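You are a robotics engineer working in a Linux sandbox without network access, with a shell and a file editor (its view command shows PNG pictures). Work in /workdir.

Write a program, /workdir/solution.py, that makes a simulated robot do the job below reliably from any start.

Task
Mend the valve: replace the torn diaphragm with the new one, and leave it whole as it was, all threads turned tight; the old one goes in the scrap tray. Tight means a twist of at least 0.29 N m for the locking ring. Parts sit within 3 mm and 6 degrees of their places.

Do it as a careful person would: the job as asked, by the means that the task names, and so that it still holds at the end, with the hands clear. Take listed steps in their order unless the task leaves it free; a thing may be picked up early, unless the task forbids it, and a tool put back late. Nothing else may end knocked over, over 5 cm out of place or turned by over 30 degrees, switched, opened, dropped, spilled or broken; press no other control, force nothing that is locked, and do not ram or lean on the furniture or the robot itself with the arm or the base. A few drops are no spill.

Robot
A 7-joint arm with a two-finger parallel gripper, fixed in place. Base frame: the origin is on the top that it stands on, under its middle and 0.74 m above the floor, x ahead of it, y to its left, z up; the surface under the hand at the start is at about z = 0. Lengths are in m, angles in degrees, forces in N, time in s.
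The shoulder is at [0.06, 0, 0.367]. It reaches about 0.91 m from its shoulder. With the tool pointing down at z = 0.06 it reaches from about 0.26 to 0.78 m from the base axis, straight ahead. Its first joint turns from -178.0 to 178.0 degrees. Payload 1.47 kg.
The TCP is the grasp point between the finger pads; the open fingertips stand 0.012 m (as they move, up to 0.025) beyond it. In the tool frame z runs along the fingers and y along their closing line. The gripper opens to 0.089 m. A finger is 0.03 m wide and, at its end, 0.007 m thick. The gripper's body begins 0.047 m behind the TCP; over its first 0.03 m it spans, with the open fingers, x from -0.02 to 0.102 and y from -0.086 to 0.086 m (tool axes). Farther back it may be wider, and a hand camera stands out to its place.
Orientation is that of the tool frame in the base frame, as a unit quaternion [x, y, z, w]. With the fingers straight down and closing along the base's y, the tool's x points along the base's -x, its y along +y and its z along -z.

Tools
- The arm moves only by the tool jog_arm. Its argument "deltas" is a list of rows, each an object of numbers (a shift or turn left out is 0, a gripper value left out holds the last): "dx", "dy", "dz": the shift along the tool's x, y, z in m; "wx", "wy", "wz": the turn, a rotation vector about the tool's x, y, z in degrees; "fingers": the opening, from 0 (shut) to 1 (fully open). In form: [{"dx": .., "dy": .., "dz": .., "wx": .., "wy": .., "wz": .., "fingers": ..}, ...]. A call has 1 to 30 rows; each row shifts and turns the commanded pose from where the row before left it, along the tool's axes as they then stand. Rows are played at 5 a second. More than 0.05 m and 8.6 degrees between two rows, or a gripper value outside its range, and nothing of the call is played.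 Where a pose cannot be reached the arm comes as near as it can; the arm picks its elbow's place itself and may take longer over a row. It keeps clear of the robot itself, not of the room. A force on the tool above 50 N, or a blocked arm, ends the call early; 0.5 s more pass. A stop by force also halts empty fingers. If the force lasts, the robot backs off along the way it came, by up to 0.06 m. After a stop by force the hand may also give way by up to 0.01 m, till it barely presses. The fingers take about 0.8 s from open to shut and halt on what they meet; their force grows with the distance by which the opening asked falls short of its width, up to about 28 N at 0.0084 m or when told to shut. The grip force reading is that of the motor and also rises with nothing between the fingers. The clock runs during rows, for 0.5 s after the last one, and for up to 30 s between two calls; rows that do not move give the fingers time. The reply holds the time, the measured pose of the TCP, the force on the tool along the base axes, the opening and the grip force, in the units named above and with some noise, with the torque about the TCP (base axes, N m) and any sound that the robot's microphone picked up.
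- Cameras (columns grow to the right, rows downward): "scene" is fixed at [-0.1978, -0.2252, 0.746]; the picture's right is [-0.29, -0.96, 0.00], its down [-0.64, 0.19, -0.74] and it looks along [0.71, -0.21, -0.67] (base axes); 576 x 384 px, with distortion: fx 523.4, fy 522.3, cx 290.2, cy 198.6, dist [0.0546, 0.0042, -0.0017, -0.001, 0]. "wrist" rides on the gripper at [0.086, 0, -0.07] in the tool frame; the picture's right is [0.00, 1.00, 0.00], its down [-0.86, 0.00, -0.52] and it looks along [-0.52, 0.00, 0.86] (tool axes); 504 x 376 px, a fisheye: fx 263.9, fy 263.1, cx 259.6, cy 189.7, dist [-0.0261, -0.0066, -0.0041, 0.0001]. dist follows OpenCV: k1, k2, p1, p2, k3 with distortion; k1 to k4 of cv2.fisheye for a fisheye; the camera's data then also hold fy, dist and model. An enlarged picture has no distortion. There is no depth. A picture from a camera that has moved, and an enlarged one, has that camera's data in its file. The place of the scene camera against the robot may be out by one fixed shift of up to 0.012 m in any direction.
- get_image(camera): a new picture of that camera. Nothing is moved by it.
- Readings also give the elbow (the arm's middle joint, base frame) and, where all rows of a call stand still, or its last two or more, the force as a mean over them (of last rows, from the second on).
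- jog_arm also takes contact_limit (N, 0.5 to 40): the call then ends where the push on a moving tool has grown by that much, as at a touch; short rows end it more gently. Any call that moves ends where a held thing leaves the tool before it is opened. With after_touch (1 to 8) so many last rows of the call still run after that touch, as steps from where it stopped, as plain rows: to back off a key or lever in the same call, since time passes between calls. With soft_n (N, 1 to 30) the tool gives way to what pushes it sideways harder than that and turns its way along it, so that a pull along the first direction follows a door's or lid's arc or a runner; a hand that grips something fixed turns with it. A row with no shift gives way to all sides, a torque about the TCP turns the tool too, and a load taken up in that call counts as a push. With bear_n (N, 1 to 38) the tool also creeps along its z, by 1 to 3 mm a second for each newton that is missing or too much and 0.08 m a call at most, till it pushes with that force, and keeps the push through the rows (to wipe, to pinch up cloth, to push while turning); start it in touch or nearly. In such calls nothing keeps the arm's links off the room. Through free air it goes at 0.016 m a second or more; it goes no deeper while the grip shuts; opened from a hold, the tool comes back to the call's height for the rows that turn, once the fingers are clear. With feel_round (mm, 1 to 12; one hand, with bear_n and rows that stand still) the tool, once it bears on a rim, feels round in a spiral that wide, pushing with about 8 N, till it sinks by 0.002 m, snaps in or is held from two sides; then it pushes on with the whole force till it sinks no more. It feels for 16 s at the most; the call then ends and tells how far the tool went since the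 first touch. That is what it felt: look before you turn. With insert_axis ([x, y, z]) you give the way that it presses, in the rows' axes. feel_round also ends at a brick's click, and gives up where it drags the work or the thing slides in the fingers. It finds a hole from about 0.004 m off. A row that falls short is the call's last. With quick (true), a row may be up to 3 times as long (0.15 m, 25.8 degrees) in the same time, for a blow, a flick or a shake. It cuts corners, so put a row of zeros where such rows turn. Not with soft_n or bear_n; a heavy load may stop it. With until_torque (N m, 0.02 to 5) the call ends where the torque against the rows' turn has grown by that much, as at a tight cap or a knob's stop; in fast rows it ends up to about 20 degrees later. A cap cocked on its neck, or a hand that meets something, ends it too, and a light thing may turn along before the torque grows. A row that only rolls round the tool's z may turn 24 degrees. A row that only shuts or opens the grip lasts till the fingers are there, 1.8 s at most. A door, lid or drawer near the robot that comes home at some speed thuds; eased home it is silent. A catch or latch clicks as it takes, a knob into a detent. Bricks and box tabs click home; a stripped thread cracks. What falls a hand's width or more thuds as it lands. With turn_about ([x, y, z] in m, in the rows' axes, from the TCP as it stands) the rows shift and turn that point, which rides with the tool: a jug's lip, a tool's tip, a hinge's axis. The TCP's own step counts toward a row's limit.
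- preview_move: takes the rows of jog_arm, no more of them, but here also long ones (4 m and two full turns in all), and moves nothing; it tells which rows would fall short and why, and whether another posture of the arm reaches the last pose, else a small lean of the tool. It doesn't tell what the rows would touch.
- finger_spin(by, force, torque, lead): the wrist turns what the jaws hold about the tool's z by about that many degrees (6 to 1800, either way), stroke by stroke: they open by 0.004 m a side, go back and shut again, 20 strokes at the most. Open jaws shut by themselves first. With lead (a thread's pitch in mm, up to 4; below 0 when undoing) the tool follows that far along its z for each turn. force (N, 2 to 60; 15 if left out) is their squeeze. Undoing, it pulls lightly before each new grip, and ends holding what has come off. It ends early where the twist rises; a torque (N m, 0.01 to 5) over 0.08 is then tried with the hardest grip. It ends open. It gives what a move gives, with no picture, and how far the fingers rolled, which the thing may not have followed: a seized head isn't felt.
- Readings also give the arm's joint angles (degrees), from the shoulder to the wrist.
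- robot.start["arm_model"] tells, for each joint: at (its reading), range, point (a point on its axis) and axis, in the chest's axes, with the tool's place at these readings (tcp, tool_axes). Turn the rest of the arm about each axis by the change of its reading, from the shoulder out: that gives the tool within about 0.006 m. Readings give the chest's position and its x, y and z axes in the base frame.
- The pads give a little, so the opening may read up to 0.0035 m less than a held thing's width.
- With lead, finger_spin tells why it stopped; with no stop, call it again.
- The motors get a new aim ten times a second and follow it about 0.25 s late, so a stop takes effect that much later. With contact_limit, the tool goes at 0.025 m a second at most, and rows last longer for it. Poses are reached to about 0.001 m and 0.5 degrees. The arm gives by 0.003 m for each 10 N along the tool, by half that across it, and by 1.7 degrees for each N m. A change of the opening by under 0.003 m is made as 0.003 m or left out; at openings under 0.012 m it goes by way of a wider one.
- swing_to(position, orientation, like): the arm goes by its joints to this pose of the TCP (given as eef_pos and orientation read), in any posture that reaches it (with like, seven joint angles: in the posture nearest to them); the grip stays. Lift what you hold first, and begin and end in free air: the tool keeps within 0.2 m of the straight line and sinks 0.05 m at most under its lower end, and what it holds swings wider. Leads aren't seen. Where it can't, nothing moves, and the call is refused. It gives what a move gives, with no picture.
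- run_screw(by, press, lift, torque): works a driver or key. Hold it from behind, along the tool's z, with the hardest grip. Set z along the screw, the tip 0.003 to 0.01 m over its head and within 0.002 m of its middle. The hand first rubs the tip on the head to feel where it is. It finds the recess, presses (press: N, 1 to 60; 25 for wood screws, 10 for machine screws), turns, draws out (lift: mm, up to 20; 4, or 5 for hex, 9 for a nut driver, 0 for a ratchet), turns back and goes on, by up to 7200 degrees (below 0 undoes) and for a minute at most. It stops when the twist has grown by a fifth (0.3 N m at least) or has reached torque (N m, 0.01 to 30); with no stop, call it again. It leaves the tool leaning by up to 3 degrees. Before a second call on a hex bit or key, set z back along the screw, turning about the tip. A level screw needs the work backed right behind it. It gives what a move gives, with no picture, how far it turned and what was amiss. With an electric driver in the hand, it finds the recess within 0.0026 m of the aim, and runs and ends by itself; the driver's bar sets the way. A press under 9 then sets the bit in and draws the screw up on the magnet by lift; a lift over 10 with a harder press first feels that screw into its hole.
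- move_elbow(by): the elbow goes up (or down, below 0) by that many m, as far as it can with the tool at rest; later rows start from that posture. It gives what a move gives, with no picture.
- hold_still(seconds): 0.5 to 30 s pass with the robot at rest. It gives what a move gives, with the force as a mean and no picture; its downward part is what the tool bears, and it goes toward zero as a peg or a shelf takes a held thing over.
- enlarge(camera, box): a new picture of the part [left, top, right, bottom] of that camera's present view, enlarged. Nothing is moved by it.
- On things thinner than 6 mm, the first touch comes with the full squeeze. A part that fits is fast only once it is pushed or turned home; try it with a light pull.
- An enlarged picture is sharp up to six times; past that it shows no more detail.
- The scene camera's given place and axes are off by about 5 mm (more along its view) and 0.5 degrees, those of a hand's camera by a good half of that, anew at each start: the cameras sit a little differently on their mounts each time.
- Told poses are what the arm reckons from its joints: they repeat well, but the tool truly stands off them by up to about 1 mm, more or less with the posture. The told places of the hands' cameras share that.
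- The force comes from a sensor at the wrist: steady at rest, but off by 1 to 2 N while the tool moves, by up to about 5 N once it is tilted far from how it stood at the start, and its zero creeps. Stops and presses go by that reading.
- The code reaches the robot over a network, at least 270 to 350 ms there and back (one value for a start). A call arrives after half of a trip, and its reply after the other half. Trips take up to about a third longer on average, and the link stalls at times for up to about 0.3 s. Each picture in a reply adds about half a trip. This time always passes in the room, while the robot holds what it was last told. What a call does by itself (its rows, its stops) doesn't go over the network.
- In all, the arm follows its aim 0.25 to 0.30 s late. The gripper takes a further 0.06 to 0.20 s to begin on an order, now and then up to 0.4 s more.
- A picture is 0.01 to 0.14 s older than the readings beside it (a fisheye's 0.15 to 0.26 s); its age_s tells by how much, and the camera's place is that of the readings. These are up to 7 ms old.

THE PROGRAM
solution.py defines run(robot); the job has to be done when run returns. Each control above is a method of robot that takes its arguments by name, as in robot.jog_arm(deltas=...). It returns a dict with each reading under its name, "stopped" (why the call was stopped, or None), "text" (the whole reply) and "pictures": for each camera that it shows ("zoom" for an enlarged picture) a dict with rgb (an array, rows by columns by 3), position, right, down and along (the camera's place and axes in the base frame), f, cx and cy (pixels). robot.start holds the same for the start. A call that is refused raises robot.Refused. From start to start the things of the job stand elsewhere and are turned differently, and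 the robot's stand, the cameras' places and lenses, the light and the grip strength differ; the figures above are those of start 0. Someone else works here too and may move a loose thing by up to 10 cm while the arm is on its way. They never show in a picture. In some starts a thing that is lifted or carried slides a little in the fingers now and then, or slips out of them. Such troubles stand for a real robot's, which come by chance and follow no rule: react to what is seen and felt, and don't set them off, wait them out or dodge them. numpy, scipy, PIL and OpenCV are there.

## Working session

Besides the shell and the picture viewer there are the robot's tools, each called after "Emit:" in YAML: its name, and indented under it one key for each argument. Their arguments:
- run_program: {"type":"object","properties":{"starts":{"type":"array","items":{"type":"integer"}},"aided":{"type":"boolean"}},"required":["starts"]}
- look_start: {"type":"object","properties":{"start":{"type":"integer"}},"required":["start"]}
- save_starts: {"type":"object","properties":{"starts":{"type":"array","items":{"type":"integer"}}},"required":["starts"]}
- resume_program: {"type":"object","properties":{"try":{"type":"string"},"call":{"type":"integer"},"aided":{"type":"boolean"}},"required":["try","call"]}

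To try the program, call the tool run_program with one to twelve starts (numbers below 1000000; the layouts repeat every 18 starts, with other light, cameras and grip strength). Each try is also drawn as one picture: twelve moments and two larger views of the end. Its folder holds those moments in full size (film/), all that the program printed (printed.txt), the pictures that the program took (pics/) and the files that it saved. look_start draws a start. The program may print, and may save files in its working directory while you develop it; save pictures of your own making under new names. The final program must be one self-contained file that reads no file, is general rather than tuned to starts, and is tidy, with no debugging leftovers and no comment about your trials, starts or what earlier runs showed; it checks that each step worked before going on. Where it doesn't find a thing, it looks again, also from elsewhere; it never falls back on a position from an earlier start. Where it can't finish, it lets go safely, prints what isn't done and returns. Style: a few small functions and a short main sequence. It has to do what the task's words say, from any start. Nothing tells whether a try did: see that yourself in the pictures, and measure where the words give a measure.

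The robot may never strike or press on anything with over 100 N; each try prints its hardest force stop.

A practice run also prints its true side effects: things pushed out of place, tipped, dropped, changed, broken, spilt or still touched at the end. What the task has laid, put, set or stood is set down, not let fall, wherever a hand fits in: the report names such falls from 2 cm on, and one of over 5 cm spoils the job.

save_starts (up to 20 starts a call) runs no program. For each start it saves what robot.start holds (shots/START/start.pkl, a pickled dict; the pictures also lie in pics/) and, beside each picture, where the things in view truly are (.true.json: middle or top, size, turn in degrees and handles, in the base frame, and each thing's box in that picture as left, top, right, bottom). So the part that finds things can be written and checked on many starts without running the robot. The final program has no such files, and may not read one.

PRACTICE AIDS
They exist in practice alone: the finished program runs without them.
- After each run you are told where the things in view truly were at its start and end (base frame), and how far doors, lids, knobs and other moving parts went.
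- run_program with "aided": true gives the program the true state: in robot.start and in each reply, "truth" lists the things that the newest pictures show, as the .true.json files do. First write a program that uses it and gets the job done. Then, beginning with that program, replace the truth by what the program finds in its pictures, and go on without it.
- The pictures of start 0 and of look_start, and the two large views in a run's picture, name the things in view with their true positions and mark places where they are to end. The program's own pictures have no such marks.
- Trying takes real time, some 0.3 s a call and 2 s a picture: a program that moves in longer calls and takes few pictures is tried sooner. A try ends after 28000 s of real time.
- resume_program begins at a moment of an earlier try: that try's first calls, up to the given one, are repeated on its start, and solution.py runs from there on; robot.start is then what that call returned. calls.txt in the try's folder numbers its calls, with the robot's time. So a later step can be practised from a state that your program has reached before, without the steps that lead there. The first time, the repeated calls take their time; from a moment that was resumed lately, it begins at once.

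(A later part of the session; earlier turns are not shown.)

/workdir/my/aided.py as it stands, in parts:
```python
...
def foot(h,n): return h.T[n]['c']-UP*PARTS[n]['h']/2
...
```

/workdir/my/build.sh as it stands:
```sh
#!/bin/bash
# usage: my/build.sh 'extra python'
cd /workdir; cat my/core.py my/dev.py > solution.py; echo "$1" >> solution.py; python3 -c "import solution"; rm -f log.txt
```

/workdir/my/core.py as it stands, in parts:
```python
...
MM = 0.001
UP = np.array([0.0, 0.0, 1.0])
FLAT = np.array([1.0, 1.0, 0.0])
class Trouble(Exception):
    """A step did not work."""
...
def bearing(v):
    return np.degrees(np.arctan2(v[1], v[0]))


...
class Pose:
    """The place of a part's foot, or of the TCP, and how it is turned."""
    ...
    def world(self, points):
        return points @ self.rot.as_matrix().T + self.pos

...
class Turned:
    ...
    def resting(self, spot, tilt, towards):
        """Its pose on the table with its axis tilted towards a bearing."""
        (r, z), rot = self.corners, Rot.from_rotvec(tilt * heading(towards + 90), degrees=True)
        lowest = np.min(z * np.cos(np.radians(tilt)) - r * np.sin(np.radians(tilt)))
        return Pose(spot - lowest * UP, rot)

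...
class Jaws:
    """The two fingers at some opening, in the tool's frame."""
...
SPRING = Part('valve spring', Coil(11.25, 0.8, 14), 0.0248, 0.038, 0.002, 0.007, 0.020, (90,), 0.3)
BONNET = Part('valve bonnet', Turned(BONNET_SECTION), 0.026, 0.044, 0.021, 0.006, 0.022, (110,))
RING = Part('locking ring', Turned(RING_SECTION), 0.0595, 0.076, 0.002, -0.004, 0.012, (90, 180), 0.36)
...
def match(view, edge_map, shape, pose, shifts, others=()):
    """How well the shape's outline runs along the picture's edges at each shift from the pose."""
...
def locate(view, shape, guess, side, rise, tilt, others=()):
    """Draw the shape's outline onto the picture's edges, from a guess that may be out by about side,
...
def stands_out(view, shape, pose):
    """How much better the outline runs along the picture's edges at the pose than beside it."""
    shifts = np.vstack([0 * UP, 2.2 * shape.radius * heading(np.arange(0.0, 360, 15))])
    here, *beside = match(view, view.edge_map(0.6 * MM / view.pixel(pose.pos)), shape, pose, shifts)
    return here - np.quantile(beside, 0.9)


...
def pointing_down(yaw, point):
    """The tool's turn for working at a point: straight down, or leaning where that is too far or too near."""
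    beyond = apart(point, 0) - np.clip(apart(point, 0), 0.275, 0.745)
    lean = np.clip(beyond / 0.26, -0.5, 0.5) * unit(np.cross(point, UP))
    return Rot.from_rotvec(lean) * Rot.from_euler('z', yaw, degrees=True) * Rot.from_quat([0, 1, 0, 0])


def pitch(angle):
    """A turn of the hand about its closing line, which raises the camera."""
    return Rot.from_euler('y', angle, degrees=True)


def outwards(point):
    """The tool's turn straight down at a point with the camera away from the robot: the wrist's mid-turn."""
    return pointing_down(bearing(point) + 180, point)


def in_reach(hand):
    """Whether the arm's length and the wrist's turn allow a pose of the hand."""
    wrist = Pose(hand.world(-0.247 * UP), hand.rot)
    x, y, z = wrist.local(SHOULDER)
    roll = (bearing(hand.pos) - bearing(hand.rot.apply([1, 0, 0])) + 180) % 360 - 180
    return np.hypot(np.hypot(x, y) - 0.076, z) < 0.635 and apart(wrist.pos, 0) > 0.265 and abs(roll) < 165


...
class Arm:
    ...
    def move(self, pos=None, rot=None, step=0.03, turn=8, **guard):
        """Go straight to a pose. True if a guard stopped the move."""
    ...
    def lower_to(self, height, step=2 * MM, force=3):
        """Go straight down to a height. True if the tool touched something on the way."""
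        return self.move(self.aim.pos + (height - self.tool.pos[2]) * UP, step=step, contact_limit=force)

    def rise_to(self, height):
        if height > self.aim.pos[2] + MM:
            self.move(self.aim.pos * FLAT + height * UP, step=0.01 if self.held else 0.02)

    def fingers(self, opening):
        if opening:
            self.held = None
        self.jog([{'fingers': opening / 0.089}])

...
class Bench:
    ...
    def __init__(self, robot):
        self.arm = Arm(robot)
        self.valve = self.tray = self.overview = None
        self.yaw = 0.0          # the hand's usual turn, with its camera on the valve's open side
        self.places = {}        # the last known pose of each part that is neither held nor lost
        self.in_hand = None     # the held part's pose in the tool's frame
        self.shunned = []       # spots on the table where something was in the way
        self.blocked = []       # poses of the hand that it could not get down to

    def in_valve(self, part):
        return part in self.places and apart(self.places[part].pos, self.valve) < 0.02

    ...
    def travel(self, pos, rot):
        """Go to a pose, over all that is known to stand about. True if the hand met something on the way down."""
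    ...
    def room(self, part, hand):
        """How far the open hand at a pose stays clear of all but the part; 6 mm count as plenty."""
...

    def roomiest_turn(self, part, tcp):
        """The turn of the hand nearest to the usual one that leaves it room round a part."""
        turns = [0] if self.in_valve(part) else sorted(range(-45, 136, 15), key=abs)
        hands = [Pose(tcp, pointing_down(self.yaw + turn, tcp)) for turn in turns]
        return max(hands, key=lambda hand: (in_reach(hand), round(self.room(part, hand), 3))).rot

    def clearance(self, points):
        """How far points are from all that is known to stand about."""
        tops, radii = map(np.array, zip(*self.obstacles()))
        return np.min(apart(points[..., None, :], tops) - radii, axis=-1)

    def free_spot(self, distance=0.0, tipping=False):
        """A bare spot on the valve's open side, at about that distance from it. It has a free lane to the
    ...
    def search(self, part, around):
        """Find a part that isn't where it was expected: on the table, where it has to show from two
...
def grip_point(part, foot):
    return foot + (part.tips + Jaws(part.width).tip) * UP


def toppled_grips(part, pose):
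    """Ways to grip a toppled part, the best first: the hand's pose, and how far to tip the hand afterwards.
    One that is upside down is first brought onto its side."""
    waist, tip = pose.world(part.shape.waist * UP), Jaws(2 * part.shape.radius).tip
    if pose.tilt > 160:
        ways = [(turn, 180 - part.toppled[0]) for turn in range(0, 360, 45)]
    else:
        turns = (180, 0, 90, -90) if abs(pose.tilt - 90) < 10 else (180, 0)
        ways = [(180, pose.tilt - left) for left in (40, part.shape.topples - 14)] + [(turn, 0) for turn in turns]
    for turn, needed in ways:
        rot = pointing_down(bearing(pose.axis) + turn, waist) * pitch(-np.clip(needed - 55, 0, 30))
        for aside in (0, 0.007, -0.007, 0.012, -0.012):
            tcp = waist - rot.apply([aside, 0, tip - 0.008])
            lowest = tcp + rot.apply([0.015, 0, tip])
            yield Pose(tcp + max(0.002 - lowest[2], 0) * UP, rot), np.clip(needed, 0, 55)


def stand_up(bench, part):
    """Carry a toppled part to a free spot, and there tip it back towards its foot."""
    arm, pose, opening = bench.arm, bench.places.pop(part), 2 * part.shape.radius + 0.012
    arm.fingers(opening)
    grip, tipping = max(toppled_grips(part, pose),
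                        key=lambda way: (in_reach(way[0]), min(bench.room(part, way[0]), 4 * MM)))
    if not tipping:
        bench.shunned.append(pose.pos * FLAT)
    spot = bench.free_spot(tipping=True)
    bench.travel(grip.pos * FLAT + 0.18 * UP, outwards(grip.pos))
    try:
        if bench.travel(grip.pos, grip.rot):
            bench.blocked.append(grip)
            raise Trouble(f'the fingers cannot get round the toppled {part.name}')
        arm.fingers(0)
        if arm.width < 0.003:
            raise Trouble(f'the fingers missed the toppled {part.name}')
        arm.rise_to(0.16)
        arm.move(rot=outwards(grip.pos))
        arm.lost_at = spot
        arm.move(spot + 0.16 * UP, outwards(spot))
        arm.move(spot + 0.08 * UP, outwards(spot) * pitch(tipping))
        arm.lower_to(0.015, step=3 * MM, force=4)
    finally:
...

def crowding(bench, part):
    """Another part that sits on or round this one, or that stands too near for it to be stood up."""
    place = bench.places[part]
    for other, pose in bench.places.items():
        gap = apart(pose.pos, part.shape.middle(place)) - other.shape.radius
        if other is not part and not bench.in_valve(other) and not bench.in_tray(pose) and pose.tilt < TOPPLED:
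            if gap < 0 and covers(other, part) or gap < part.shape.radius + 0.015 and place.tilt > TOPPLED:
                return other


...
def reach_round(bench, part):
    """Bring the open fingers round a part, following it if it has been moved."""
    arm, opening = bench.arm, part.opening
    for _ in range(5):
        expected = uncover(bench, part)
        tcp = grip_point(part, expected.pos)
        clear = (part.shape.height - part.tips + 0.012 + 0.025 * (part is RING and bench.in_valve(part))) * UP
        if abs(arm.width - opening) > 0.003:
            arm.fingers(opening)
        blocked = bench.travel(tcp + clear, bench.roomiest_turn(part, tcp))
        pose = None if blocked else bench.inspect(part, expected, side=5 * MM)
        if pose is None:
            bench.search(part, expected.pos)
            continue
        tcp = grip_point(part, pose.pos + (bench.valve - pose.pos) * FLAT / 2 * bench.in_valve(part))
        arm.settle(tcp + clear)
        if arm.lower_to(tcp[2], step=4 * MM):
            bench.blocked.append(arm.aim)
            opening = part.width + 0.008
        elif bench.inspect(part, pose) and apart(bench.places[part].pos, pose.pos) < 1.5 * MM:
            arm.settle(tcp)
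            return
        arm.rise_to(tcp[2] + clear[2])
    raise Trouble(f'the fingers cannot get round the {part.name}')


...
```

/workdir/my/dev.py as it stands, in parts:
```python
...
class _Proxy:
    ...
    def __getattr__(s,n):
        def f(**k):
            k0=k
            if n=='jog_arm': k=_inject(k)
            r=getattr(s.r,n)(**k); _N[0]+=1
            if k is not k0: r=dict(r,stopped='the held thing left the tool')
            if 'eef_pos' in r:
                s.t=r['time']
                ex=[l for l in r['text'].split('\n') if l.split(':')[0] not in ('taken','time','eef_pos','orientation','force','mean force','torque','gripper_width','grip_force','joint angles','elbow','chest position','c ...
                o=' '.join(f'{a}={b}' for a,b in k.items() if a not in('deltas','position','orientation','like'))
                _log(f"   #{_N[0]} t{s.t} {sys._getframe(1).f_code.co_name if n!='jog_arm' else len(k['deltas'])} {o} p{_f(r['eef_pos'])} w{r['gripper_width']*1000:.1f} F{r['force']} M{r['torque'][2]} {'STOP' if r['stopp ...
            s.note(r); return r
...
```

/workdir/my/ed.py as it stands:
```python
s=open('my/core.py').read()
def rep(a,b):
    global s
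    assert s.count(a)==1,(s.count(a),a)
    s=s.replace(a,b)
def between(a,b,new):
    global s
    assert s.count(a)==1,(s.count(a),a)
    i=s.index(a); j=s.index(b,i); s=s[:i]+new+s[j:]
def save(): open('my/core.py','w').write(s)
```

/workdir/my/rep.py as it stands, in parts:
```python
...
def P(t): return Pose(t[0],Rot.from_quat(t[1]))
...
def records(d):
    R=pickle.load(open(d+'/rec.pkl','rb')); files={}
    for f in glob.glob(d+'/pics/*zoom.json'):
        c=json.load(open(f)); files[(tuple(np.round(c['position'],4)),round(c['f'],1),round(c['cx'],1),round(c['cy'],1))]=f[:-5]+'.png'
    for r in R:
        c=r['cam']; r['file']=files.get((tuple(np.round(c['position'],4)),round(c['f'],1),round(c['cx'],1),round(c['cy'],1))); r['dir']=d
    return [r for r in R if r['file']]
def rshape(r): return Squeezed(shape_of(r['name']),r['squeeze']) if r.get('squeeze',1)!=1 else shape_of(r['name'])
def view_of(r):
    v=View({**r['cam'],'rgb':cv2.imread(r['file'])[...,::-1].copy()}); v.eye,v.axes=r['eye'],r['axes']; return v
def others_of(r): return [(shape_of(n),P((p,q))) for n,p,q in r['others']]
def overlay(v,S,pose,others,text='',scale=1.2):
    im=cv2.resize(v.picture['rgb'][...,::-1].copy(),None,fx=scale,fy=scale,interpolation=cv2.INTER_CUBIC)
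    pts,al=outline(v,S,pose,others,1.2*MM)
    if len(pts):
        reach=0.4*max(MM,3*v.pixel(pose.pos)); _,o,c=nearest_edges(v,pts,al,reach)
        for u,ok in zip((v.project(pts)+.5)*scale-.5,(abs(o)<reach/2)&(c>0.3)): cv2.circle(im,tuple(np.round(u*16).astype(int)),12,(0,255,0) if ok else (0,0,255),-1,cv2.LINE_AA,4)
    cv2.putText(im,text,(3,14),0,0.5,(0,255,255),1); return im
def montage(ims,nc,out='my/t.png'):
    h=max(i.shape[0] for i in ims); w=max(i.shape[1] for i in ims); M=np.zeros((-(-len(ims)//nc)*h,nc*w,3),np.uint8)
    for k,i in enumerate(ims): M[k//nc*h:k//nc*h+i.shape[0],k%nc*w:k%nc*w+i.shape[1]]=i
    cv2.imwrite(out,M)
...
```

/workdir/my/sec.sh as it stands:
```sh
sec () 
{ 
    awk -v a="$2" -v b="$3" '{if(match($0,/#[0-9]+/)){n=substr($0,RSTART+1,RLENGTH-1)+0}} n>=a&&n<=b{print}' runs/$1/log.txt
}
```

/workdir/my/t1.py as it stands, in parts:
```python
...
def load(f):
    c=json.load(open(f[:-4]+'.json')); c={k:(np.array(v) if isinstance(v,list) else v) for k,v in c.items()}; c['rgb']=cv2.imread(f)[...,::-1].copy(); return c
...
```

```bash
cd /workdir; python3 - <<'E'
import pickle
s=pickle.load(open('shots/0/start.pkl','rb')); print([k for k in s]); print([ (j['at'],j['range']) for j in s['arm_model']['joints']] if 'joints' in s['arm_model'] else s['arm_model'])
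E
```

```text
['stopped', 'text', 'time', 'eef_pos', 'orientation', 'force', 'torque', 'gripper_width', 'grip_force', 'joint angles', 'elbow', 'chest position', 'chest axes', 'pictures', 'arm_model']
{'at': [-71.31, 5.93, -2.82, 100.15, 0.31, 73.96, 105.84], 'range': [[-175.0, 175.0], [-116.0, 118.0], [-175.0, 175.0], [-3.0, 181.0], [-175.0, 175.0], [-95.0, 178.0], [-175.0, 175.0]], 'point': [[0.06, 0.0, 0.0], [0.06, 0.0, 0.0], [0.0697, -0.0287, 0.2915], [0.084, -0.0789, 0.286], [0.1799, -0.4161, 0.2657], [0.1799, -0.4161, 0.2657], [0.2006, -0.4892, 0.1687]], 'axis': [[0.0, 0.0, 1.0], [0.9473, 0.3205, 0.0], [0.0331, -0.0979, 0.9946], [0.9618, 0.2738, -0.0051], [0.2617, -0.9246, -0.2768], [0.9622, 0.2724, 0.0001], [0.0, 0.0005, -1.0]], 'slides': [False, False, False, False, False, False, False], 'tcp': [0.2006, -0.4891, 0.0189], 'tool_axes': [[-1.0, 0.0006, 0.0], [0.0006, 1.0, 0.0005], [0.0, 0.0005, -1.0]]}
```

```bash
cd /workdir; . my/sec.sh; sec 031_start153 532 700 | grep -E "MOVED new|STANDUP|STOP" | cut -c1-150 | head -34; echo; sec 031_start158 474 560 | grep -E "MOVED supp|STANDUP|STOP" | cut -c1-150 | head -24; echo;  sec 031_start153 1555 1653 | grep -E "RECOG|STOP" | cut -c1-150 | head -12; sec 031_start155 698 793 | grep -E "RECOG.*true" | head
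```

```text
      MOVED new diaphragm [382.0 -365.0 0.0]->[381.0 -366.0 128.0] tilt 131
      MOVED new diaphragm [381.0 -366.0 127.0]->[300.0 -402.0 128.0] tilt 131
      MOVED new diaphragm [300.0 -402.0 128.0]->[300.0 -403.0 47.0] tilt 131
   #543 t1053.1 22 contact_limit=4 p[303.6 -407.0 31.9] w34.4 F[0.0, 0.1, 0.6] M0.0 STOP 
      MOVED new diaphragm [300.0 -403.0 47.0]->[300.0 -403.0 0.0] tilt 131
STANDUP new diaphragm 589
      MOVED new diaphragm [300.0 -402.0 0.0]->[300.0 -402.0 127.0] tilt 131
      MOVED new diaphragm [301.0 -402.0 126.0]->[391.0 -375.0 127.0] tilt 131
      MOVED new diaphragm [391.0 -375.0 127.0]->[391.0 -374.0 47.0] tilt 131
   #601 t1171.6 22 contact_limit=4 p[395.1 -378.3 33.5] w34.7 F[-0.2, 0.1, 0.6] M0.0 STOP 
      MOVED new diaphragm [391.0 -374.0 47.0]->[391.0 -374.0 0.0] tilt 131
STANDUP new diaphragm 613
      MOVED new diaphragm [391.0 -374.0 0.0]->[391.0 -375.0 127.0] tilt 131
      MOVED new diaphragm [391.0 -375.0 127.0]->[286.0 -477.0 126.0] tilt 131
      MOVED new diaphragm [286.0 -477.0 126.0]->[286.0 -477.0 46.0] tilt 131
   #625 t1232.3 22 contact_limit=4 p[289.0 -482.2 33.5] w34.7 F[0.0, 0.4, 0.5] M0.0 STOP 
      MOVED new diaphragm [286.0 -477.0 46.0]->[286.0 -477.0 0.0] tilt 131
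STANDUP new diaphragm 637
      MOVED new diaphragm [286.0 -477.0 0.0]->[287.0 -477.0 126.0] tilt 131
      MOVED new diaphragm [287.0 -477.0 127.0]->[228.0 -418.0 127.0] tilt 131
      MOVED new diaphragm [228.0 -418.0 127.0]->[228.0 -417.0 47.0] tilt 131
   #649 t1292.4 23 contact_limit=4 p[231.0 -421.6 33.8] w34.7 F[0.1, 0.1, 0.2] M0.0 STOP 
      MOVED new diaphragm [228.0 -417.0 47.0]->[228.0 -416.0 0.0] tilt 131
STANDUP new diaphragm 661
      MOVED new diaphragm [229.0 -417.0 0.0]->[229.0 -418.0 127.0] tilt 131
      MOVED new diaphragm [229.0 -418.0 126.0]->[286.0 -554.0 125.0] tilt 131
      MOVED new diaphragm [286.0 -554.0 125.0]->[286.0 -554.0 46.0] tilt 131
   #673 t1352.5 22 contact_limit=4 p[289.4 -558.9 33.1] w34.7 F[0.2, 0.1, 0.4] M0.01 STOP 
      MOVED new diaphragm [286.0 -554.0 46.0]->[286.0 -554.0 0.0] tilt 131
STANDUP new diaphragm 685
      MOVED new diaphragm [286.0 -554.0 0.0]->[287.0 -553.0 127.0] tilt 131
      MOVED new diaphragm [287.0 -554.0 127.0]->[302.0 -403.0 128.0] tilt 131
      MOVED new diaphragm [302.0 -403.0 128.0]->[303.0 -403.0 47.0] tilt 131
   #697 t1412.8 22 contact_limit=4 p[306.0 -408.1 33.2] w34.4 F[-0.1, 0.0, 0.5] M0.0 STOP 

      MOVED support plate [326.0 -500.0 4.0]->[327.0 -500.0 132.0] tilt 134
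      MOVED support plate [327.0 -500.0 132.0]->[288.0 -420.0 132.0] tilt 134
      MOVED support plate [288.0 -420.0 132.0]->[289.0 -421.0 52.0] tilt 134
   #485 t798.4 22 contact_limit=4 p[290.1 -423.0 31.4] w38.9 F[-0.1, 0.6, 0.5] M0.01 STOP 
      MOVED support plate [289.0 -421.0 52.0]->[288.0 -420.0 4.0] tilt 134
STANDUP support plate 501
      MOVED support plate [288.0 -420.0 4.0]->[288.0 -420.0 132.0] tilt 134
      MOVED support plate [289.0 -420.0 132.0]->[214.0 -435.0 133.0] tilt 134
      MOVED support plate [214.0 -435.0 133.0]->[214.0 -434.0 51.0] tilt 134
   #513 t861.0 22 contact_limit=4 p[215.2 -438.1 31.6] w38.9 F[0.2, 0.4, 0.3] M0.02 STOP 
      MOVED support plate [214.0 -434.0 51.0]->[213.0 -434.0 4.0] tilt 134
STANDUP support plate 525
      MOVED support plate [214.0 -434.0 4.0]->[215.0 -435.0 131.0] tilt 134
      MOVED support plate [214.0 -435.0 132.0]->[334.0 -510.0 131.0] tilt 134
      MOVED support plate [334.0 -510.0 131.0]->[335.0 -511.0 52.0] tilt 134
   #537 t919.2 22 contact_limit=4 p[335.7 -513.9 31.6] w38.9 F[0.1, 0.8, 0.5] M0.01 STOP 
      MOVED support plate [335.0 -511.0 52.0]->[334.0 -511.0 4.0] tilt 134
STANDUP support plate 549
      MOVED support plate [334.0 -511.0 4.0]->[335.0 -511.0 132.0] tilt 134
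      MOVED support plate [335.0 -511.0 132.0]->[288.0 -421.0 133.0] tilt 134
      MOVED support plate [288.0 -421.0 133.0]->[288.0 -421.0 52.0] tilt 134

   #1566 t3225.8 22 contact_limit=4 p[346.5 -468.1 38.2] w58.5 F[0.5, 0.9, 2.8] M-0.06 STOP 
  RECOG locking ring 1575 [334.1 -277.8 0.0] false none
  RECOG locking ring 1577 [348.1 -483.8 0.0] false -> tilt 88 err [130.4 -218.7 17.6]
  RECOG locking ring 1580 [360.4 -474.7 0.0] false none
  RECOG locking ring 1595 [323.0 -735.2 0.0] false -> tilt 90 err [60.3 -492.3 16.9]
  RECOG locking ring 1598 [290.3 -748.3 0.0] false -> tilt 87 err [94.5 -482.0 17.1]
  RECOG locking ring 1600 [313.0 -779.2 0.0] false none
  RECOG locking ring 1602 [129.0 -533.2 0.0] false -> tilt 87 err [-113.4 -273.6 17.1]
  RECOG locking ring 1605 [116.6 -529.6 0.0] false none
  RECOG locking ring 1610 [343.2 -481.6 0.0] false none
  RECOG locking ring 1615 [347.9 -483.3 0.0] false none
  RECOG locking ring 1620 [332.3 -276.2 0.0] false none
  RECOG valve bonnet 705 [627.6 -450.7 0.0] true none
  RECOG valve bonnet 738 [617.8 -457.4 0.0] true none
  RECOG valve bonnet 780 [632.5 -452.8 0.0] true none
  RECOG valve bonnet 787 [628.3 -448.1 0.0] true none
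```

```bash
cd /workdir; cat > my/t24.py <<'E'
from rep import *
ims=[]
for a in sys.argv[2:]:
    if a.startswith('runs/'): R=records(a); continue
    L=[r for r in R if r['n']==int(a)]
    if not L: print('none',a); continue
    r=max(L,key=lambda r:r['share']); v=view_of(r); p=P(r['pose'])
    ims.append(overlay(v,rshape(r),p,others_of(r),f"{r['n']} {r['share']:.2f} tilt {p.tilt:.0f} c {stands_out(v,rshape(r),p):.2f}",0.85))
montage(ims,int(sys.argv[1]))
E
python3 my/t24.py 4 runs/031_start153 1577 1580 1610 1615 1595 runs/031_start155 705 738 780 787
```

```text
none 1580
none 1610
none 1615
none 705
none 780
none 787
```

View /workdir/my/t.png

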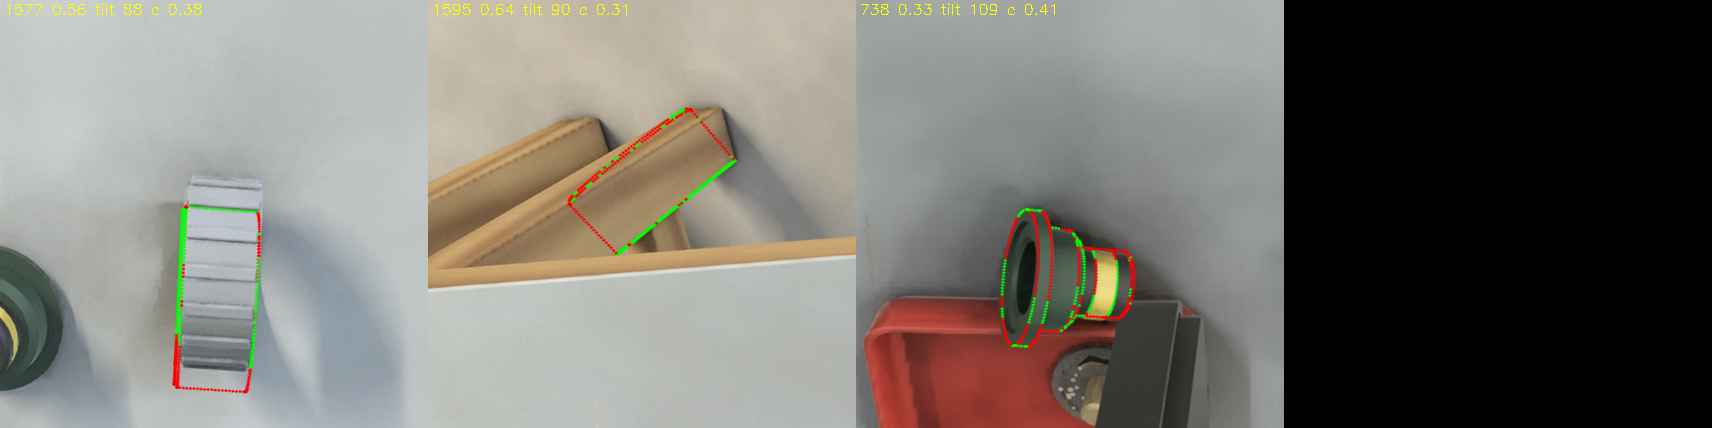

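```bash
cd /workdir; python3 - <<'E'
exec(open('my/ed.py').read())
rep("0.022, (110,))","0.022, (110,), 0.26)")
between("def toppled_grips","def crowding",'''def toppled_grips(part, pose):
    """Ways to grip a toppled part, the best first: the hand's pose, and how far to spin and to tip the hand
    afterwards. One that is upside down is brought onto its side; one that can't be tipped is only turned outwards."""
    waist, tip = pose.world(part.shape.waist * UP), Jaws(2 * part.shape.radius).tip
    if pose.tilt > 160:
        ways = [(turn, 0, 180 - part.toppled[0]) for turn in range(0, 360, 45)]
    else:
        turns = (0, 180, 90, -90) if abs(pose.tilt - 90) < 10 else (0, 180)
        ways = [(0, 0, pose.tilt - left) for left in (40, part.shape.topples - 14)]
        ways += [(turn, min(turn, 120), 0) for turn in turns]
    for turn, spin, needed in ways:
        rot = pointing_down(bearing(pose.axis) + 180 + turn, waist) * pitch(-np.clip(needed - 55, 0, 30))
        for aside in (0, 0.007, -0.007, 0.012, -0.012):
            tcp = waist - rot.apply([aside, 0, tip - 0.008])
            lowest = tcp + rot.apply([0.015, 0, tip])
            yield Pose(tcp + max(0.002 - lowest[2], 0) * UP, rot), spin, np.clip(needed, 0, 55)


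def stand_up(bench, part):
    """Carry a toppled part to a free spot, and there tip it back towards its foot."""
    arm, pose, opening = bench.arm, bench.places.pop(part), 2 * part.shape.radius + 0.012
    arm.fingers(opening)
    grip, spin, tipping = max(toppled_grips(part, pose),
                              key=lambda way: (in_reach(way[0]), min(bench.room(part, way[0]), 4 * MM)))
    spot = bench.free_spot(tipping=True)
    bench.shunned.append(spot)
    bench.travel(grip.pos * FLAT + 0.18 * UP, outwards(grip.pos))
    try:
        if bench.travel(grip.pos, grip.rot):
            bench.blocked.append(grip)
            arm.rise_to(arm.aim.pos[2] + 2 * MM)
        arm.fingers(0)
        if arm.width < 0.003:
            raise Trouble(f'the fingers missed the toppled {part.name}')
        arm.rise_to(0.16)
        arm.move(rot=outwards(grip.pos))
        arm.lost_at = spot
        arm.move(spot + 0.16 * UP, outwards(spot, spin))
        arm.move(spot + 0.08 * UP, outwards(spot, spin) * pitch(tipping))
        arm.lower_to(0.015, step=3 * MM, force=4)
    finally:
        arm.fingers(opening)
        arm.rise_to(0.16)
        arm.move(rot=outwards(arm.aim.pos))


''')
rep('''def outwards(point):
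    """The tool's turn straight down at a point with the camera away from the robot: the wrist's mid-turn."""
    return pointing_down(bearing(point) + 180, point)''','''def outwards(point, spin=0):
    """The tool's turn at a point, spun from the wrist's mid-turn, where the camera is away from the robot."""
    return pointing_down(bearing(point) + 180 + spin, point)''')
between("    def roomiest_turn","    def clearance",'''    def roomiest_grip(self, part, tcp):
        """The turn and shift of the hand, as near to the usual as may be, that leave it room round a part."""
        if self.in_valve(part):
            return pointing_down(self.yaw, tcp), 0 * UP
        rots = [pointing_down(self.yaw + turn, tcp) for turn in sorted(range(-45, 136, 15), key=abs)]
        asides = (0, 0.006, -0.006) if part is SPRING else (0,)
        hands = [Pose(tcp + rot.apply([aside, 0, 0]), rot) for aside in asides for rot in rots]
        best = max(hands, key=lambda hand: (in_reach(hand), round(self.room(part, hand), 3)))
        return best.rot, (best.pos - tcp) * FLAT

''')
rep("""        blocked = bench.travel(tcp + clear, bench.roomiest_turn(part, tcp))
""","""        rot, aside = bench.roomiest_grip(part, tcp)
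        blocked = bench.travel(tcp + aside + clear, rot)
""")
rep("tcp = grip_point(part, pose.pos + (bench.valve","tcp = grip_point(part, pose.pos + aside + (bench.valve")
rep("self.shunned = []       # spots on the table where something was in the way","self.shunned = []       # spots on the table that are better not used again")
save()
s=open('my/dev.py').read()
s=s.replace("M{r['torque'][2]} ","M{r['torque'][2]} J{[int(a) for a in r['joint angles']]} ")
open('my/dev.py','w').write(s)
E
cd my; python3 - <<'E'
import core as c, numpy as np
for part in (c.PLATE,c.SPRING,c.NEW,c.BONNET,c.RING):
    for t in part.toppled+(30,):
        p=part.shape.resting(np.array([.5,0,0]),t,0.)
        g=list(c.toppled_grips(part,p)); print(part.name,t,[(round(x[0].tilt),x[1],round(x[2]),bool(c.in_reach(x[0]))) for x in g[::5]])
E
cd ..; my/build.sh ""
```

```text
support plate 133 [(150, 0, 55, True), (167, 0, 55, True), (180, 0, 0, True), (180, 120, 0, False)]
support plate 180 [(180, 0, 47, True), (180, 0, 47, True), (180, 0, 47, True), (180, 0, 47, True), (180, 0, 47, False), (180, 0, 47, True), (180, 0, 47, True), (180, 0, 47, True)]
support plate 30 [(180, 0, 0, True), (180, 0, 0, True), (180, 0, 0, True), (180, 120, 0, False)]
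valve spring 90 [(180, 0, 50, True), (180, 0, 45, True), (180, 0, 0, True), (180, 120, 0, False), (180, 90, 0, True), (180, -90, 0, True)]
valve spring 30 [(180, 0, 0, True), (180, 0, 0, True), (180, 0, 0, True), (180, 120, 0, False)]
new diaphragm 131 [(150, 0, 55, True), (166, 0, 55, True), (180, 0, 0, True), (180, 120, 0, False)]
new diaphragm 30 [(180, 0, 0, True), (180, 0, 0, True), (180, 0, 0, True), (180, 120, 0, False)]
valve bonnet 110 [(165, 0, 55, True), (171, 0, 55, True), (180, 0, 0, True), (180, 120, 0, False)]
valve bonnet 30 [(180, 0, 0, True), (180, 0, 0, True), (180, 0, 0, True), (180, 120, 0, False)]
locking ring 90 [(180, 0, 50, True), (180, 0, 42, True), (180, 0, 0, True), (180, 120, 0, False), (180, 90, 0, True), (180, -90, 0, True)]
locking ring 180 [(150, 0, 55, True), (150, 0, 55, True), (150, 0, 55, True), (150, 0, 55, True), (150, 0, 55, False), (150, 0, 55, True), (150, 0, 55, True), (150, 0, 55, True)]
locking ring 30 [(180, 0, 0, True), (180, 0, 0, True), (180, 0, 0, True), (180, 120, 0, False)]
```

Emit:
run_program:
  starts: [140,159,160,161]
  aided: true

```text
start 140: the program ran to its end; ended at 899 s after 518 calls; force stops 0; side effects: none; picture: runs/032_start140/film.png
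truly, at the start (base frame, m): new diaphragm middle [0.362, -0.36, 0.011], turned -131.0 degrees; valve bonnet middle [0.41, -0.198, 0.093], turned -45.0 degrees; locking ring middle [0.41, -0.198, 0.074], turned -45.0 degrees; valve scrap top [0.563, -0.305, 0.004], turned 52.0 degrees
truly, at the end (base frame, m): valve bonnet middle [0.41, -0.199, 0.093], turned -35.0 degrees; locking ring middle [0.41, -0.198, 0.074], turned -77.0 degrees; torn diaphragm middle [0.566, -0.302, 0.015], turned -45.0 degrees; valve scrap top [0.564, -0.305, 0.004], turned 52.0 degrees; scrap tray middle [0.564, -0.305, 0.012], turned 52.0 degrees; leaflet middle [0.654, -0.085, 0.133], turned -41.0 degrees
Trying again, as the valve bonnet slipped out of the fingers.
The valve is mended.

start 159: the program ran to its end; ended at 723 s after 444 calls; force stops 0; side effects: none; picture: runs/032_start159/film.png
truly, at the start (base frame, m): new diaphragm middle [0.445, -0.517, 0.011], turned -124.0 degrees; valve bonnet middle [0.445, -0.304, 0.093], turned -45.0 degrees; locking ring middle [0.445, -0.304, 0.074], turned -45.0 degrees; valve scrap top [0.658, -0.446, 0.004], turned -45.0 degrees
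truly, at the end (base frame, m): valve bonnet middle [0.445, -0.304, 0.093], turned -45.0 degrees; locking ring middle [0.445, -0.304, 0.074], turned -73.0 degrees; torn diaphragm middle [0.634, -0.435, 0.015], turned -44.0 degrees; valve scrap top [0.658, -0.446, 0.004], turned -45.0 degrees; leaflet middle [0.526, -0.031, 0.133], turned -49.0 degrees; scrap tray middle [0.658, -0.446, 0.012], turned -45.0 degrees
The valve is mended.

start 160: the program ran to its end; ended at 754 s after 446 calls; force stops 0; side effects: none; picture: runs/032_start160/film.png
truly, at the start (base frame, m): new diaphragm middle [0.493, -0.37, 0.011], turned -64.0 degrees; valve bonnet middle [0.375, -0.375, 0.093], turned -45.0 degrees; locking ring middle [0.375, -0.375, 0.074], turned -45.0 degrees; valve scrap top [0.587, -0.516, 0.004], turned -45.0 degrees
truly, at the end (base frame, m): valve bonnet middle [0.375, -0.376, 0.093], turned -48.0 degrees; locking ring middle [0.375, -0.375, 0.074], turned -73.0 degrees; torn diaphragm middle [0.565, -0.503, 0.015], turned -45.0 degrees; valve scrap top [0.587, -0.517, 0.004], turned -45.0 degrees; leaflet middle [0.509, -0.169, 0.133], turned -45.0 degrees; scrap tray middle [0.587, -0.517, 0.012], turned -45.0 degrees
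The valve is mended.

start 161: the program ran to its end; ended at 293 s after 154 calls; force stops 0; side effects: valve bonnet is still touched; picture: runs/032_start161/film.png
truly, at the start (base frame, m): new diaphragm middle [0.525, -0.422, 0.011], turned -169.0 degrees; valve bonnet middle [0.481, -0.269, 0.093], turned -45.0 degrees; locking ring middle [0.481, -0.269, 0.074], turned -45.0 degrees; valve scrap top [0.636, -0.49, 0.004], turned 24.0 degrees; leaflet middle [0.567, -0.025, 0.133], turned -58.0 degrees
truly, at the end (base frame, m): new diaphragm middle [0.525, -0.422, 0.011], turned -169.0 degrees; support plate middle [0.481, -0.269, 0.077], turned -45.0 degrees; valve spring middle [0.481, -0.269, 0.08], turned -45.0 degrees; valve bonnet middle [0.374, -0.345, 0.021], turned -39.0 degrees; locking ring middle [0.241, -0.282, 0.012], turned 110.0 degrees; torn diaphragm middle [0.481, -0.269, 0.077], turned -45.0 degrees; valve scrap top [0.636, -0.49, 0.004], turned 24.0 degrees; scrap tray middle [0.636, -0.49, 0.012], turned 24.0 degrees; leaflet middle [0.567, -0.025, 0.133], turned -58.0 degrees
Trying again, as something is in the way of the valve bonnet.
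Trying again, as something is in the way of the valve bonnet.
Trying again, as something is in the way of the valve bonnet.
Stopped, as something is in the way of the valve bonnet. Not done: park the valve bonnet, park the valve spring, park the support plate, scrap the torn diaphragm, fit the new diaphragm, fit the support plate, fit the valve spring, fit the valve bonnet, fit the locking ring
The hand may not be clear, as something is in the way of the valve bonnet.
```

```bash
cd /workdir; . my/sec.sh; sec 032_start161 130 146 | cut -c1-190; cat > my/jsum.py <<'E'
import re,sys,numpy as np
for d in sys.argv[1:]:
    A=[]
    for l in open(d+'/log.txt'):
        m=re.search(r'#(\d+) .*p\[(.*?)\].*J\[(.*?)\]',l)
        if m: p=np.array(m[2].split(),float); A.append([int(m[1]),np.degrees(np.arctan2(p[1],p[0]-60)),*map(float,m[3].split(','))])
    A=np.array(A); dev=A[:,2]-A[:,1]
    print(d[5:],'j1-bearing',dev[::len(A)//12].round().astype(int),'max',abs(dev).max().round(),'j2 min',A[:,3].min(),'|j5|',abs(A[:,6]).max(),'j7',A[:,8].min(),A[:,8].max())
E
python3 my/jsum.py runs/032*
```

```text
   #130 t229.3 zoom seconds=0.5 p[481.2 -268.0 118.3] w43.7 F[0.1, -0.1, -0.3] M0.0 J[-58, 27, 25, 121, -20, 35, 119]  
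  SEE #131 valve bonnet reach_round<take share 0.82 at [481.3 -267.6 71.8] tilt 0.2 dguess [0.2 0.1 -0.1] err [0.3 0.4 -0.7] ttilt 0
   #132 t230.9 1  p[482.1 -268.1 116.8] w43.7 F[-0.2, -0.2, -0.3] M0.0 J[-58, 28, 25, 121, -20, 35, 119]  
   #133 t232.0 1  p[480.8 -268.1 118.0] w43.7 F[-0.2, -0.1, -0.1] M0.02 J[-58, 27, 25, 121, -20, 35, 118]  
   #134 t233.5 1  p[480.9 -268.1 118.0] w25.9 F[-0.2, 0.0, -0.1] M0.01 J[-58, 27, 25, 121, -20, 35, 118]  
   #135 t236.1 4  p[480.9 -268.1 148.1] w25.9 F[-0.3, -0.1, -0.6] M-0.01 J[-59, 23, 27, 121, -17, 38, 116]  
   #136 t238.6 8  p[420.9 -479.8 148.2] w25.9 F[0.1, -0.2, -0.8] M0.0 J[-71, 39, 22, 94, -18, 49, 95]  
   #137 t243.2 10 contact_limit=5 p[421.6 -479.1 52.5] w25.7 F[0.0, 0.0, -0.1] M0.01 J[-68, 50, 18, 93, -22, 40, 97]  
   #138 t244.7 9 contact_limit=3 p[421.6 -479.6 52.5] w25.7 F[0.1, -0.2, 0.2] M0.0 J[-68, 50, 18, 93, -22, 40, 97] STOP 
TROUBLE 138 something is in the way of the valve bonnet
   #139 t247.6 10  p[421.3 -479.5 150.4] w25.7 F[-0.2, -0.3, -1.1] M0.0 J[-69, 39, 20, 94, -16, 49, 94]  
   #140 t250.0 3  p[374.6 -419.5 151.2] w25.7 F[-0.1, 0.0, -0.5] M-0.01 J[-75, 26, 23, 115, -16, 41, 94]  
   #141 t254.6 10 contact_limit=5 p[374.7 -419.7 54.4] w25.7 F[-0.1, -0.1, -0.7] M0.0 J[-71, 39, 17, 113, -22, 30, 99]  
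   #142 t256.4 10 contact_limit=3 p[375.1 -419.6 52.5] w25.7 F[-0.2, -0.2, -0.3] M-0.01 J[-71, 39, 17, 113, -22, 30, 99] STOP 
TROUBLE 142 something is in the way of the valve bonnet
   #143 t259.2 10  p[375.3 -419.1 150.5] w25.7 F[-0.3, -0.2, -1.1] M-0.01 J[-73, 26, 22, 115, -14, 41, 94]  
   #144 t261.6 3  p[329.9 -358.7 151.1] w25.7 F[-0.1, -0.2, -1.1] M-0.01 J[-79, 14, 25, 132, -11, 34, 92]  
   #145 t266.3 10 contact_limit=5 p[329.5 -358.9 54.9] w25.7 F[-0.1, -0.2, -0.8] M0.01 J[-72, 30, 16, 131, -23, 21, 101]  
   #146 t267.9 10 contact_limit=3 p[330.0 -359.1 52.5] w25.7 F[0.4, -0.1, 0.2] M0.0 J[-72, 30, 16, 130, -23, 21, 101] STOP 
TROUBLE 146 something is in the way of the valve bonnet
032_start140 j1-bearing [  0  -1   1 -24 -12 -23 -19 -24 -23 -24  -9 -37 -21] max 38.0 j2 min -16.0 |j5| 31.0 j7 24.0 151.0
032_start159 j1-bearing [ -1 -11 -35 -38 -33 -35 -20 -17 -33 -22 -37 -42 -28] max 43.0 j2 min -6.0 |j5| 43.0 j7 36.0 153.0
032_start160 j1-bearing [  6 -18 -17  -2  -5  -4  -1  -1  -1  -1   0  11   1] max 18.0 j2 min -3.0 |j5| 17.0 j7 11.0 131.0
032_start161 j1-bearing [-10 -27 -14 -11  -4  -3  -4  -3 -29 -21 -26 -22 -10] max 32.0 j2 min -4.0 |j5| 29.0 j7 33.0 152.0
```

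```bash
cd /workdir; python3 - <<'E'
import re,glob,numpy as np
n=0
for f in sorted(glob.glob('runs/*/log.txt')):
    for l in open(f):
        m=re.match(r'  SEE #(\d+) (\w+ \w+) look_at_load\S* share ([\d.]+) at .* tilt ([\d.]+) dguess \[(.*?)\] err \[(.*)\] ttilt (\d+)',l)
        if m:
            n+=1; d=np.array(m[5].split(),float); e=np.array(m[6].split(),float)
            if np.abs(d-e).max()>2 or int(m[7])%180>2 or float(m[3])<0.45: print(f[5:-8],m[1],m[2],m[3],'tilt',m[4],m[7],'dguess',d,'err',e)
print(n)
E
grep -h "in the way" runs/*/log.txt | wc -l; grep -l "in the way" runs/*/log.txt; python3 - <<'E'
import pickle
R=pickle.load(open('/workdir/runs/032_start161/rec.pkl','rb')); print(R[-1]['truth'])
E
ls /workdir/runs/032_start161/film | tail -4
```

```text
016_start13 177 torn diaphragm 0.44 tilt 2.1 0 dguess [ 2.1  0.2 -2.3] err [ 2.7  0.7 -3.1]
016_start13 207 new diaphragm 0.43 tilt 0.7 0 dguess [ 1.7  1.7 -2. ] err [ 1.   1.5 -2.4]
017_start102 322 valve spring 0.68 tilt 8.7 6 dguess [-0.2  0.3  0.3] err [0.8 0.3 1.5]
017_start9 334 valve spring 0.57 tilt 5.8 0 dguess [ 0.2 -0.2  0.9] err [-1.7 -1.   3.2]
017_start9 343 valve spring 0.70 tilt 5.1 1 dguess [-0.1  0.1 -1.4] err [-1.7 -1.8  1.7]
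027_start132 456 valve spring 0.69 tilt 4.8 4 dguess [-0.1  0.2  0.9] err [-1.  -0.5 -0.3]
027_start133 373 new diaphragm 0.62 tilt 1.5 0 dguess [ 0.2 -0.2 -0. ] err [-108.4  229.2   81.8]
027_start133 447 support plate 0.83 tilt 0.1 0 dguess [-0.   0.1  1.3] err [150.9  28.5  98.7]
027_start133 526 valve bonnet 0.84 tilt 0.0 0 dguess [ 0.1 -0.  -0.7] err [137.5 117.6  96.8]
027_start133 558 locking ring 0.76 tilt 0.6 0 dguess [-0.3  0.  -0.2] err [ 45.4 238.2 123.2]
027_start135 466 valve bonnet 0.84 tilt 0.2 0 dguess [0.  0.1 0.1] err [ -0.6 239.5  96.8]
027_start135 498 locking ring 0.80 tilt 0.1 0 dguess [-0.2  0.1  0.3] err [179.9  59.7 123.3]
280
6
runs/022_start121/log.txt
runs/032_start161/log.txt
{'name': 'valve bonnet', 'centre': [0.481, -0.268, 0.093], 'size': [0.051, 0.051, 0.041], 'yaw': -45.0, 'tilt': 0, 'foot_top_z': [0.072, 0.113]}
08_179s.png
09_215s.png
10_256s.png
11_293s.png
```

View /workdir/runs/032_start161/film.png

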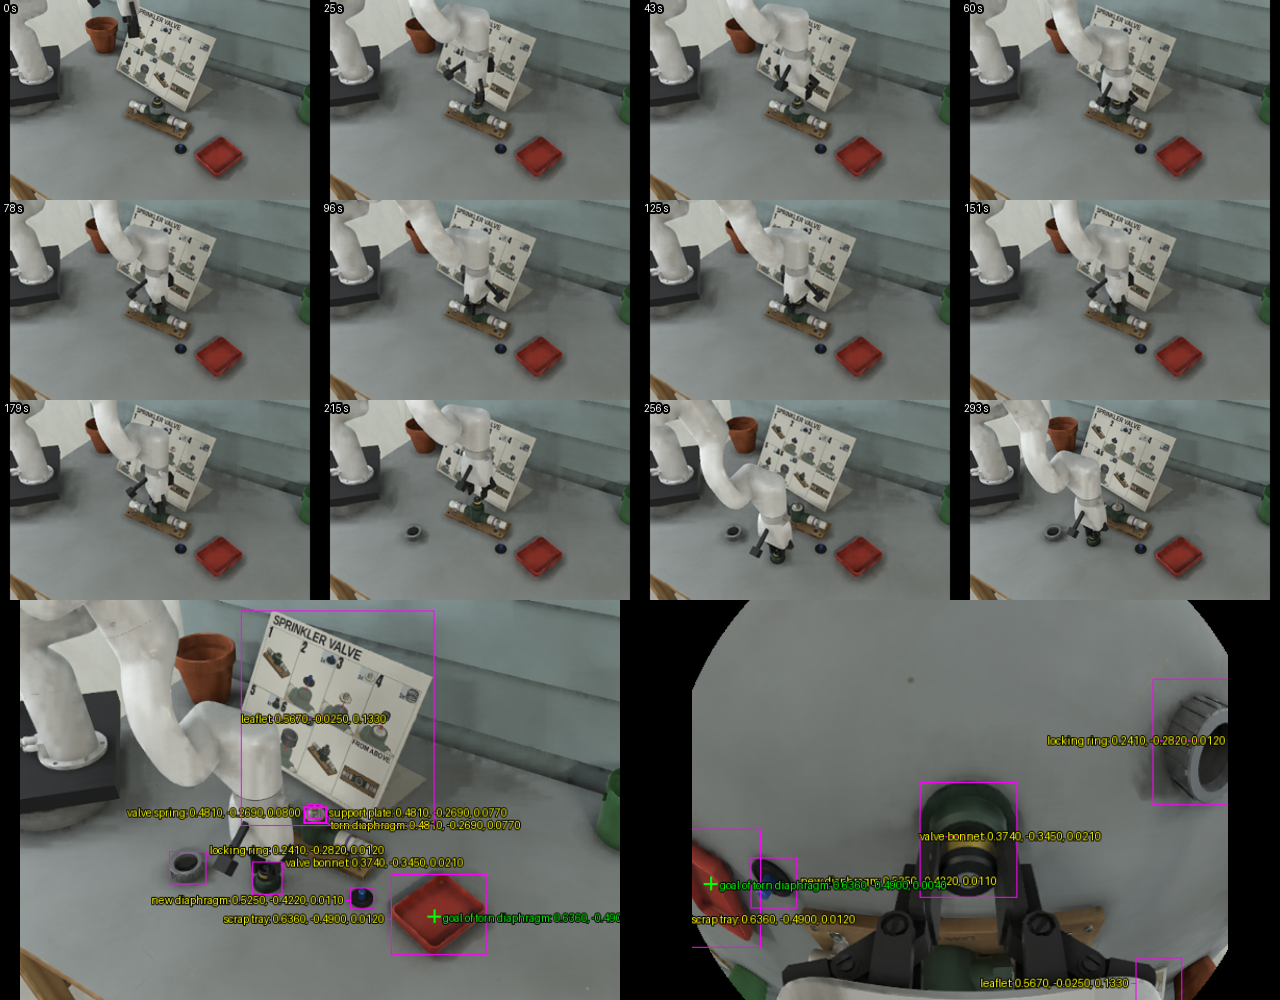

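```bash
cd /workdir; tail -4 runs/032_start161/log.txt | cut -c1-150; python3 - <<'E'
import re,glob,numpy as np,collections
H=collections.defaultdict(list)
for f in sorted(glob.glob('runs/*/log.txt')):
    if f<'runs/017': continue
    z=None
    for l in open(f):
        m=re.search(r'contact_limit=\d p\[(.*?)\] w([\d.]+).*STOP',l)
        if m: z=float(m[1].split()[2]); w=m[2]
        m=re.match(r'  SEE #(\d+) (\w+ \w+) set_down\S* share ([\d.]+) at .* tilt ([\d.]+) dguess \[(.*?)\]',l)
        if m and z: H[m[2]].append((z,w,m[5],f[5:-8],m[1])); z=None
for k,L in H.items():
    med=np.median([x[0] for x in L]); print(k,len(L),med)
    for x in L:
        if abs(x[0]-med)>2 or np.abs(np.array(x[2].split(),float)).max()>2.8: print('    ',round(x[0]-med,1),x[1:])
E
```

```text
   #153 t291.6 10 contact_limit=5 p[375.0 -344.5 53.7] w25.7 F[-0.1, 0.1, -0.8] M0.0 J[-65, 32, 15, 127, -21, 23, 105]  
   #154 t293.1 9 contact_limit=3 p[374.9 -344.5 52.5] w25.7 F[-0.1, -0.1, 0.1] M0.01 J[-65, 32, 15, 127, -21, 22, 105] STOP 
TROUBLE 154 something is in the way of the valve bonnet
END 154
locking ring 96 23.7
     -0.1 ('59.5', '-3.3 0.0 0.0', '029_start115', '114')
valve bonnet 93 46.3
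     -0.6 ('26.0', '-3.2 -0.1 -0.1', '031_start153', '1514')
valve spring 112 27.2
     4.1 ('24.8', '2.5 2.5 0.1', '019_start115', '161')
     0.4 ('23.6', '1.6 3.8 0.1', '022_start121', '204')
support plate 100 30.7
     2.5 ('17.7', '6.7 5.6 0.1', '022_start121', '273')
     -0.5 ('16.8', '0.5 3.0 0.0', '031_start153', '2337')
     0.5 ('17.6', '3.1 1.1 0.0', '031_start153', '2486')
torn diaphragm 67 38.8
     0.2 ('10.1', '-4.0 5.5 -0.1', '022_start121', '428')
new diaphragm 18 34.4
```

```bash
cd /workdir; cat > my/t25.py <<'E'
from rep import *
import collections
G=collections.defaultdict(list)
for d in sys.argv[1:]:
    for r in records(d):
        if r['who'][0]!='look_at_load': continue
        v=view_of(r); g=P(r['guess']); S=rshape(r); base=getattr(S,'shape',S)
        for rise,mid in ((4,0),(7,0),(6,5)):
            for up in (0,3,6,9,13):
                p,s=locate(v,S,Pose(g.pos+(up-mid)*MM*UP,g.rot),0.4*MM,rise*MM,3,others_of(r))
                G[(r['name'],rise,mid)].append(f"{(p.pos-P(r['pose']).pos)[2]*1000:.1f}"+('' if s>0.4 else '?'))
for k in sorted(G): print(k,' '.join(G[k]))
E
python3 my/t25.py runs/032*
```

```text
('locking ring', 4, 0) 0.0 0.0 0.0 0.0 9.1? 0.0 0.0 0.0 0.0 9.0? 0.0 0.0 0.0 0.0 9.0?
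('locking ring', 6, 5) -0.0 -0.0 0.0 0.0 0.0 -0.0 -0.0 0.0 0.0 0.0 -0.0 -0.0 0.0 0.0 0.0
('locking ring', 7, 0) -0.0 0.0 0.0 0.0 0.0 -0.0 0.0 0.0 0.0 0.0 0.0 0.0 0.0 0.0 0.0
('new diaphragm', 4, 0) 0.0 0.1 0.1 0.2 12.5? 0.0 0.1 0.1 0.2 8.1? 0.0 0.1 0.1 0.2 12.2?
('new diaphragm', 6, 5) -0.0 -0.0 0.0 0.0 0.1 -0.0 -0.0 -0.0 0.0 0.1 -0.1 -0.0 -0.0 0.0 0.1
('new diaphragm', 7, 0) -0.0 0.0 0.0 0.0 0.1 -0.0 0.0 0.0 0.1 0.1 -0.0 0.0 0.0 0.0 0.1
('support plate', 4, 0) 0.0 0.0 0.0 0.1 10.7? 0.0 0.0 0.0 0.1 4.8? 0.0 0.0 0.0 0.0 11.0?
('support plate', 6, 5) -0.0 -0.0 0.0 0.0 0.0 -0.0 -0.0 0.0 0.0 0.0 -0.0 -0.0 0.0 0.0 0.0
('support plate', 7, 0) -0.0 0.0 0.0 0.0 0.0 0.0 0.0 0.0 0.0 0.0 -0.0 0.0 0.0 0.0 0.0
('valve bonnet', 4, 0) 0.0 0.0 0.0 0.1 4.4? 0.0 0.0 0.0 0.1 5.3? 0.0 0.0 0.0 0.1 4.9?
('valve bonnet', 6, 5) -0.0 -0.0 0.0 0.0 0.0 -0.0 -0.0 0.0 0.0 0.0 -0.0 -0.0 0.0 0.0 0.0
('valve bonnet', 7, 0) 0.0 0.0 0.0 0.0 0.0 0.0 0.0 0.0 0.0 0.0 -0.0 0.0 0.0 0.0 0.0
('valve spring', 4, 0) 0.0 0.0 0.1 0.1 6.1 0.0 0.0 0.1 1.8 4.4 0.0 0.0 0.1 0.1 4.0
('valve spring', 6, 5) -0.0 -0.0 0.0 0.0 0.0 -0.0 -0.0 -0.0 0.0 0.0 -0.0 -0.0 0.0 0.0 0.0
('valve spring', 7, 0) -0.0 0.0 0.0 0.0 0.0 0.0 0.0 0.0 0.0 0.0 0.0 0.0 0.0 0.0 0.1
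```

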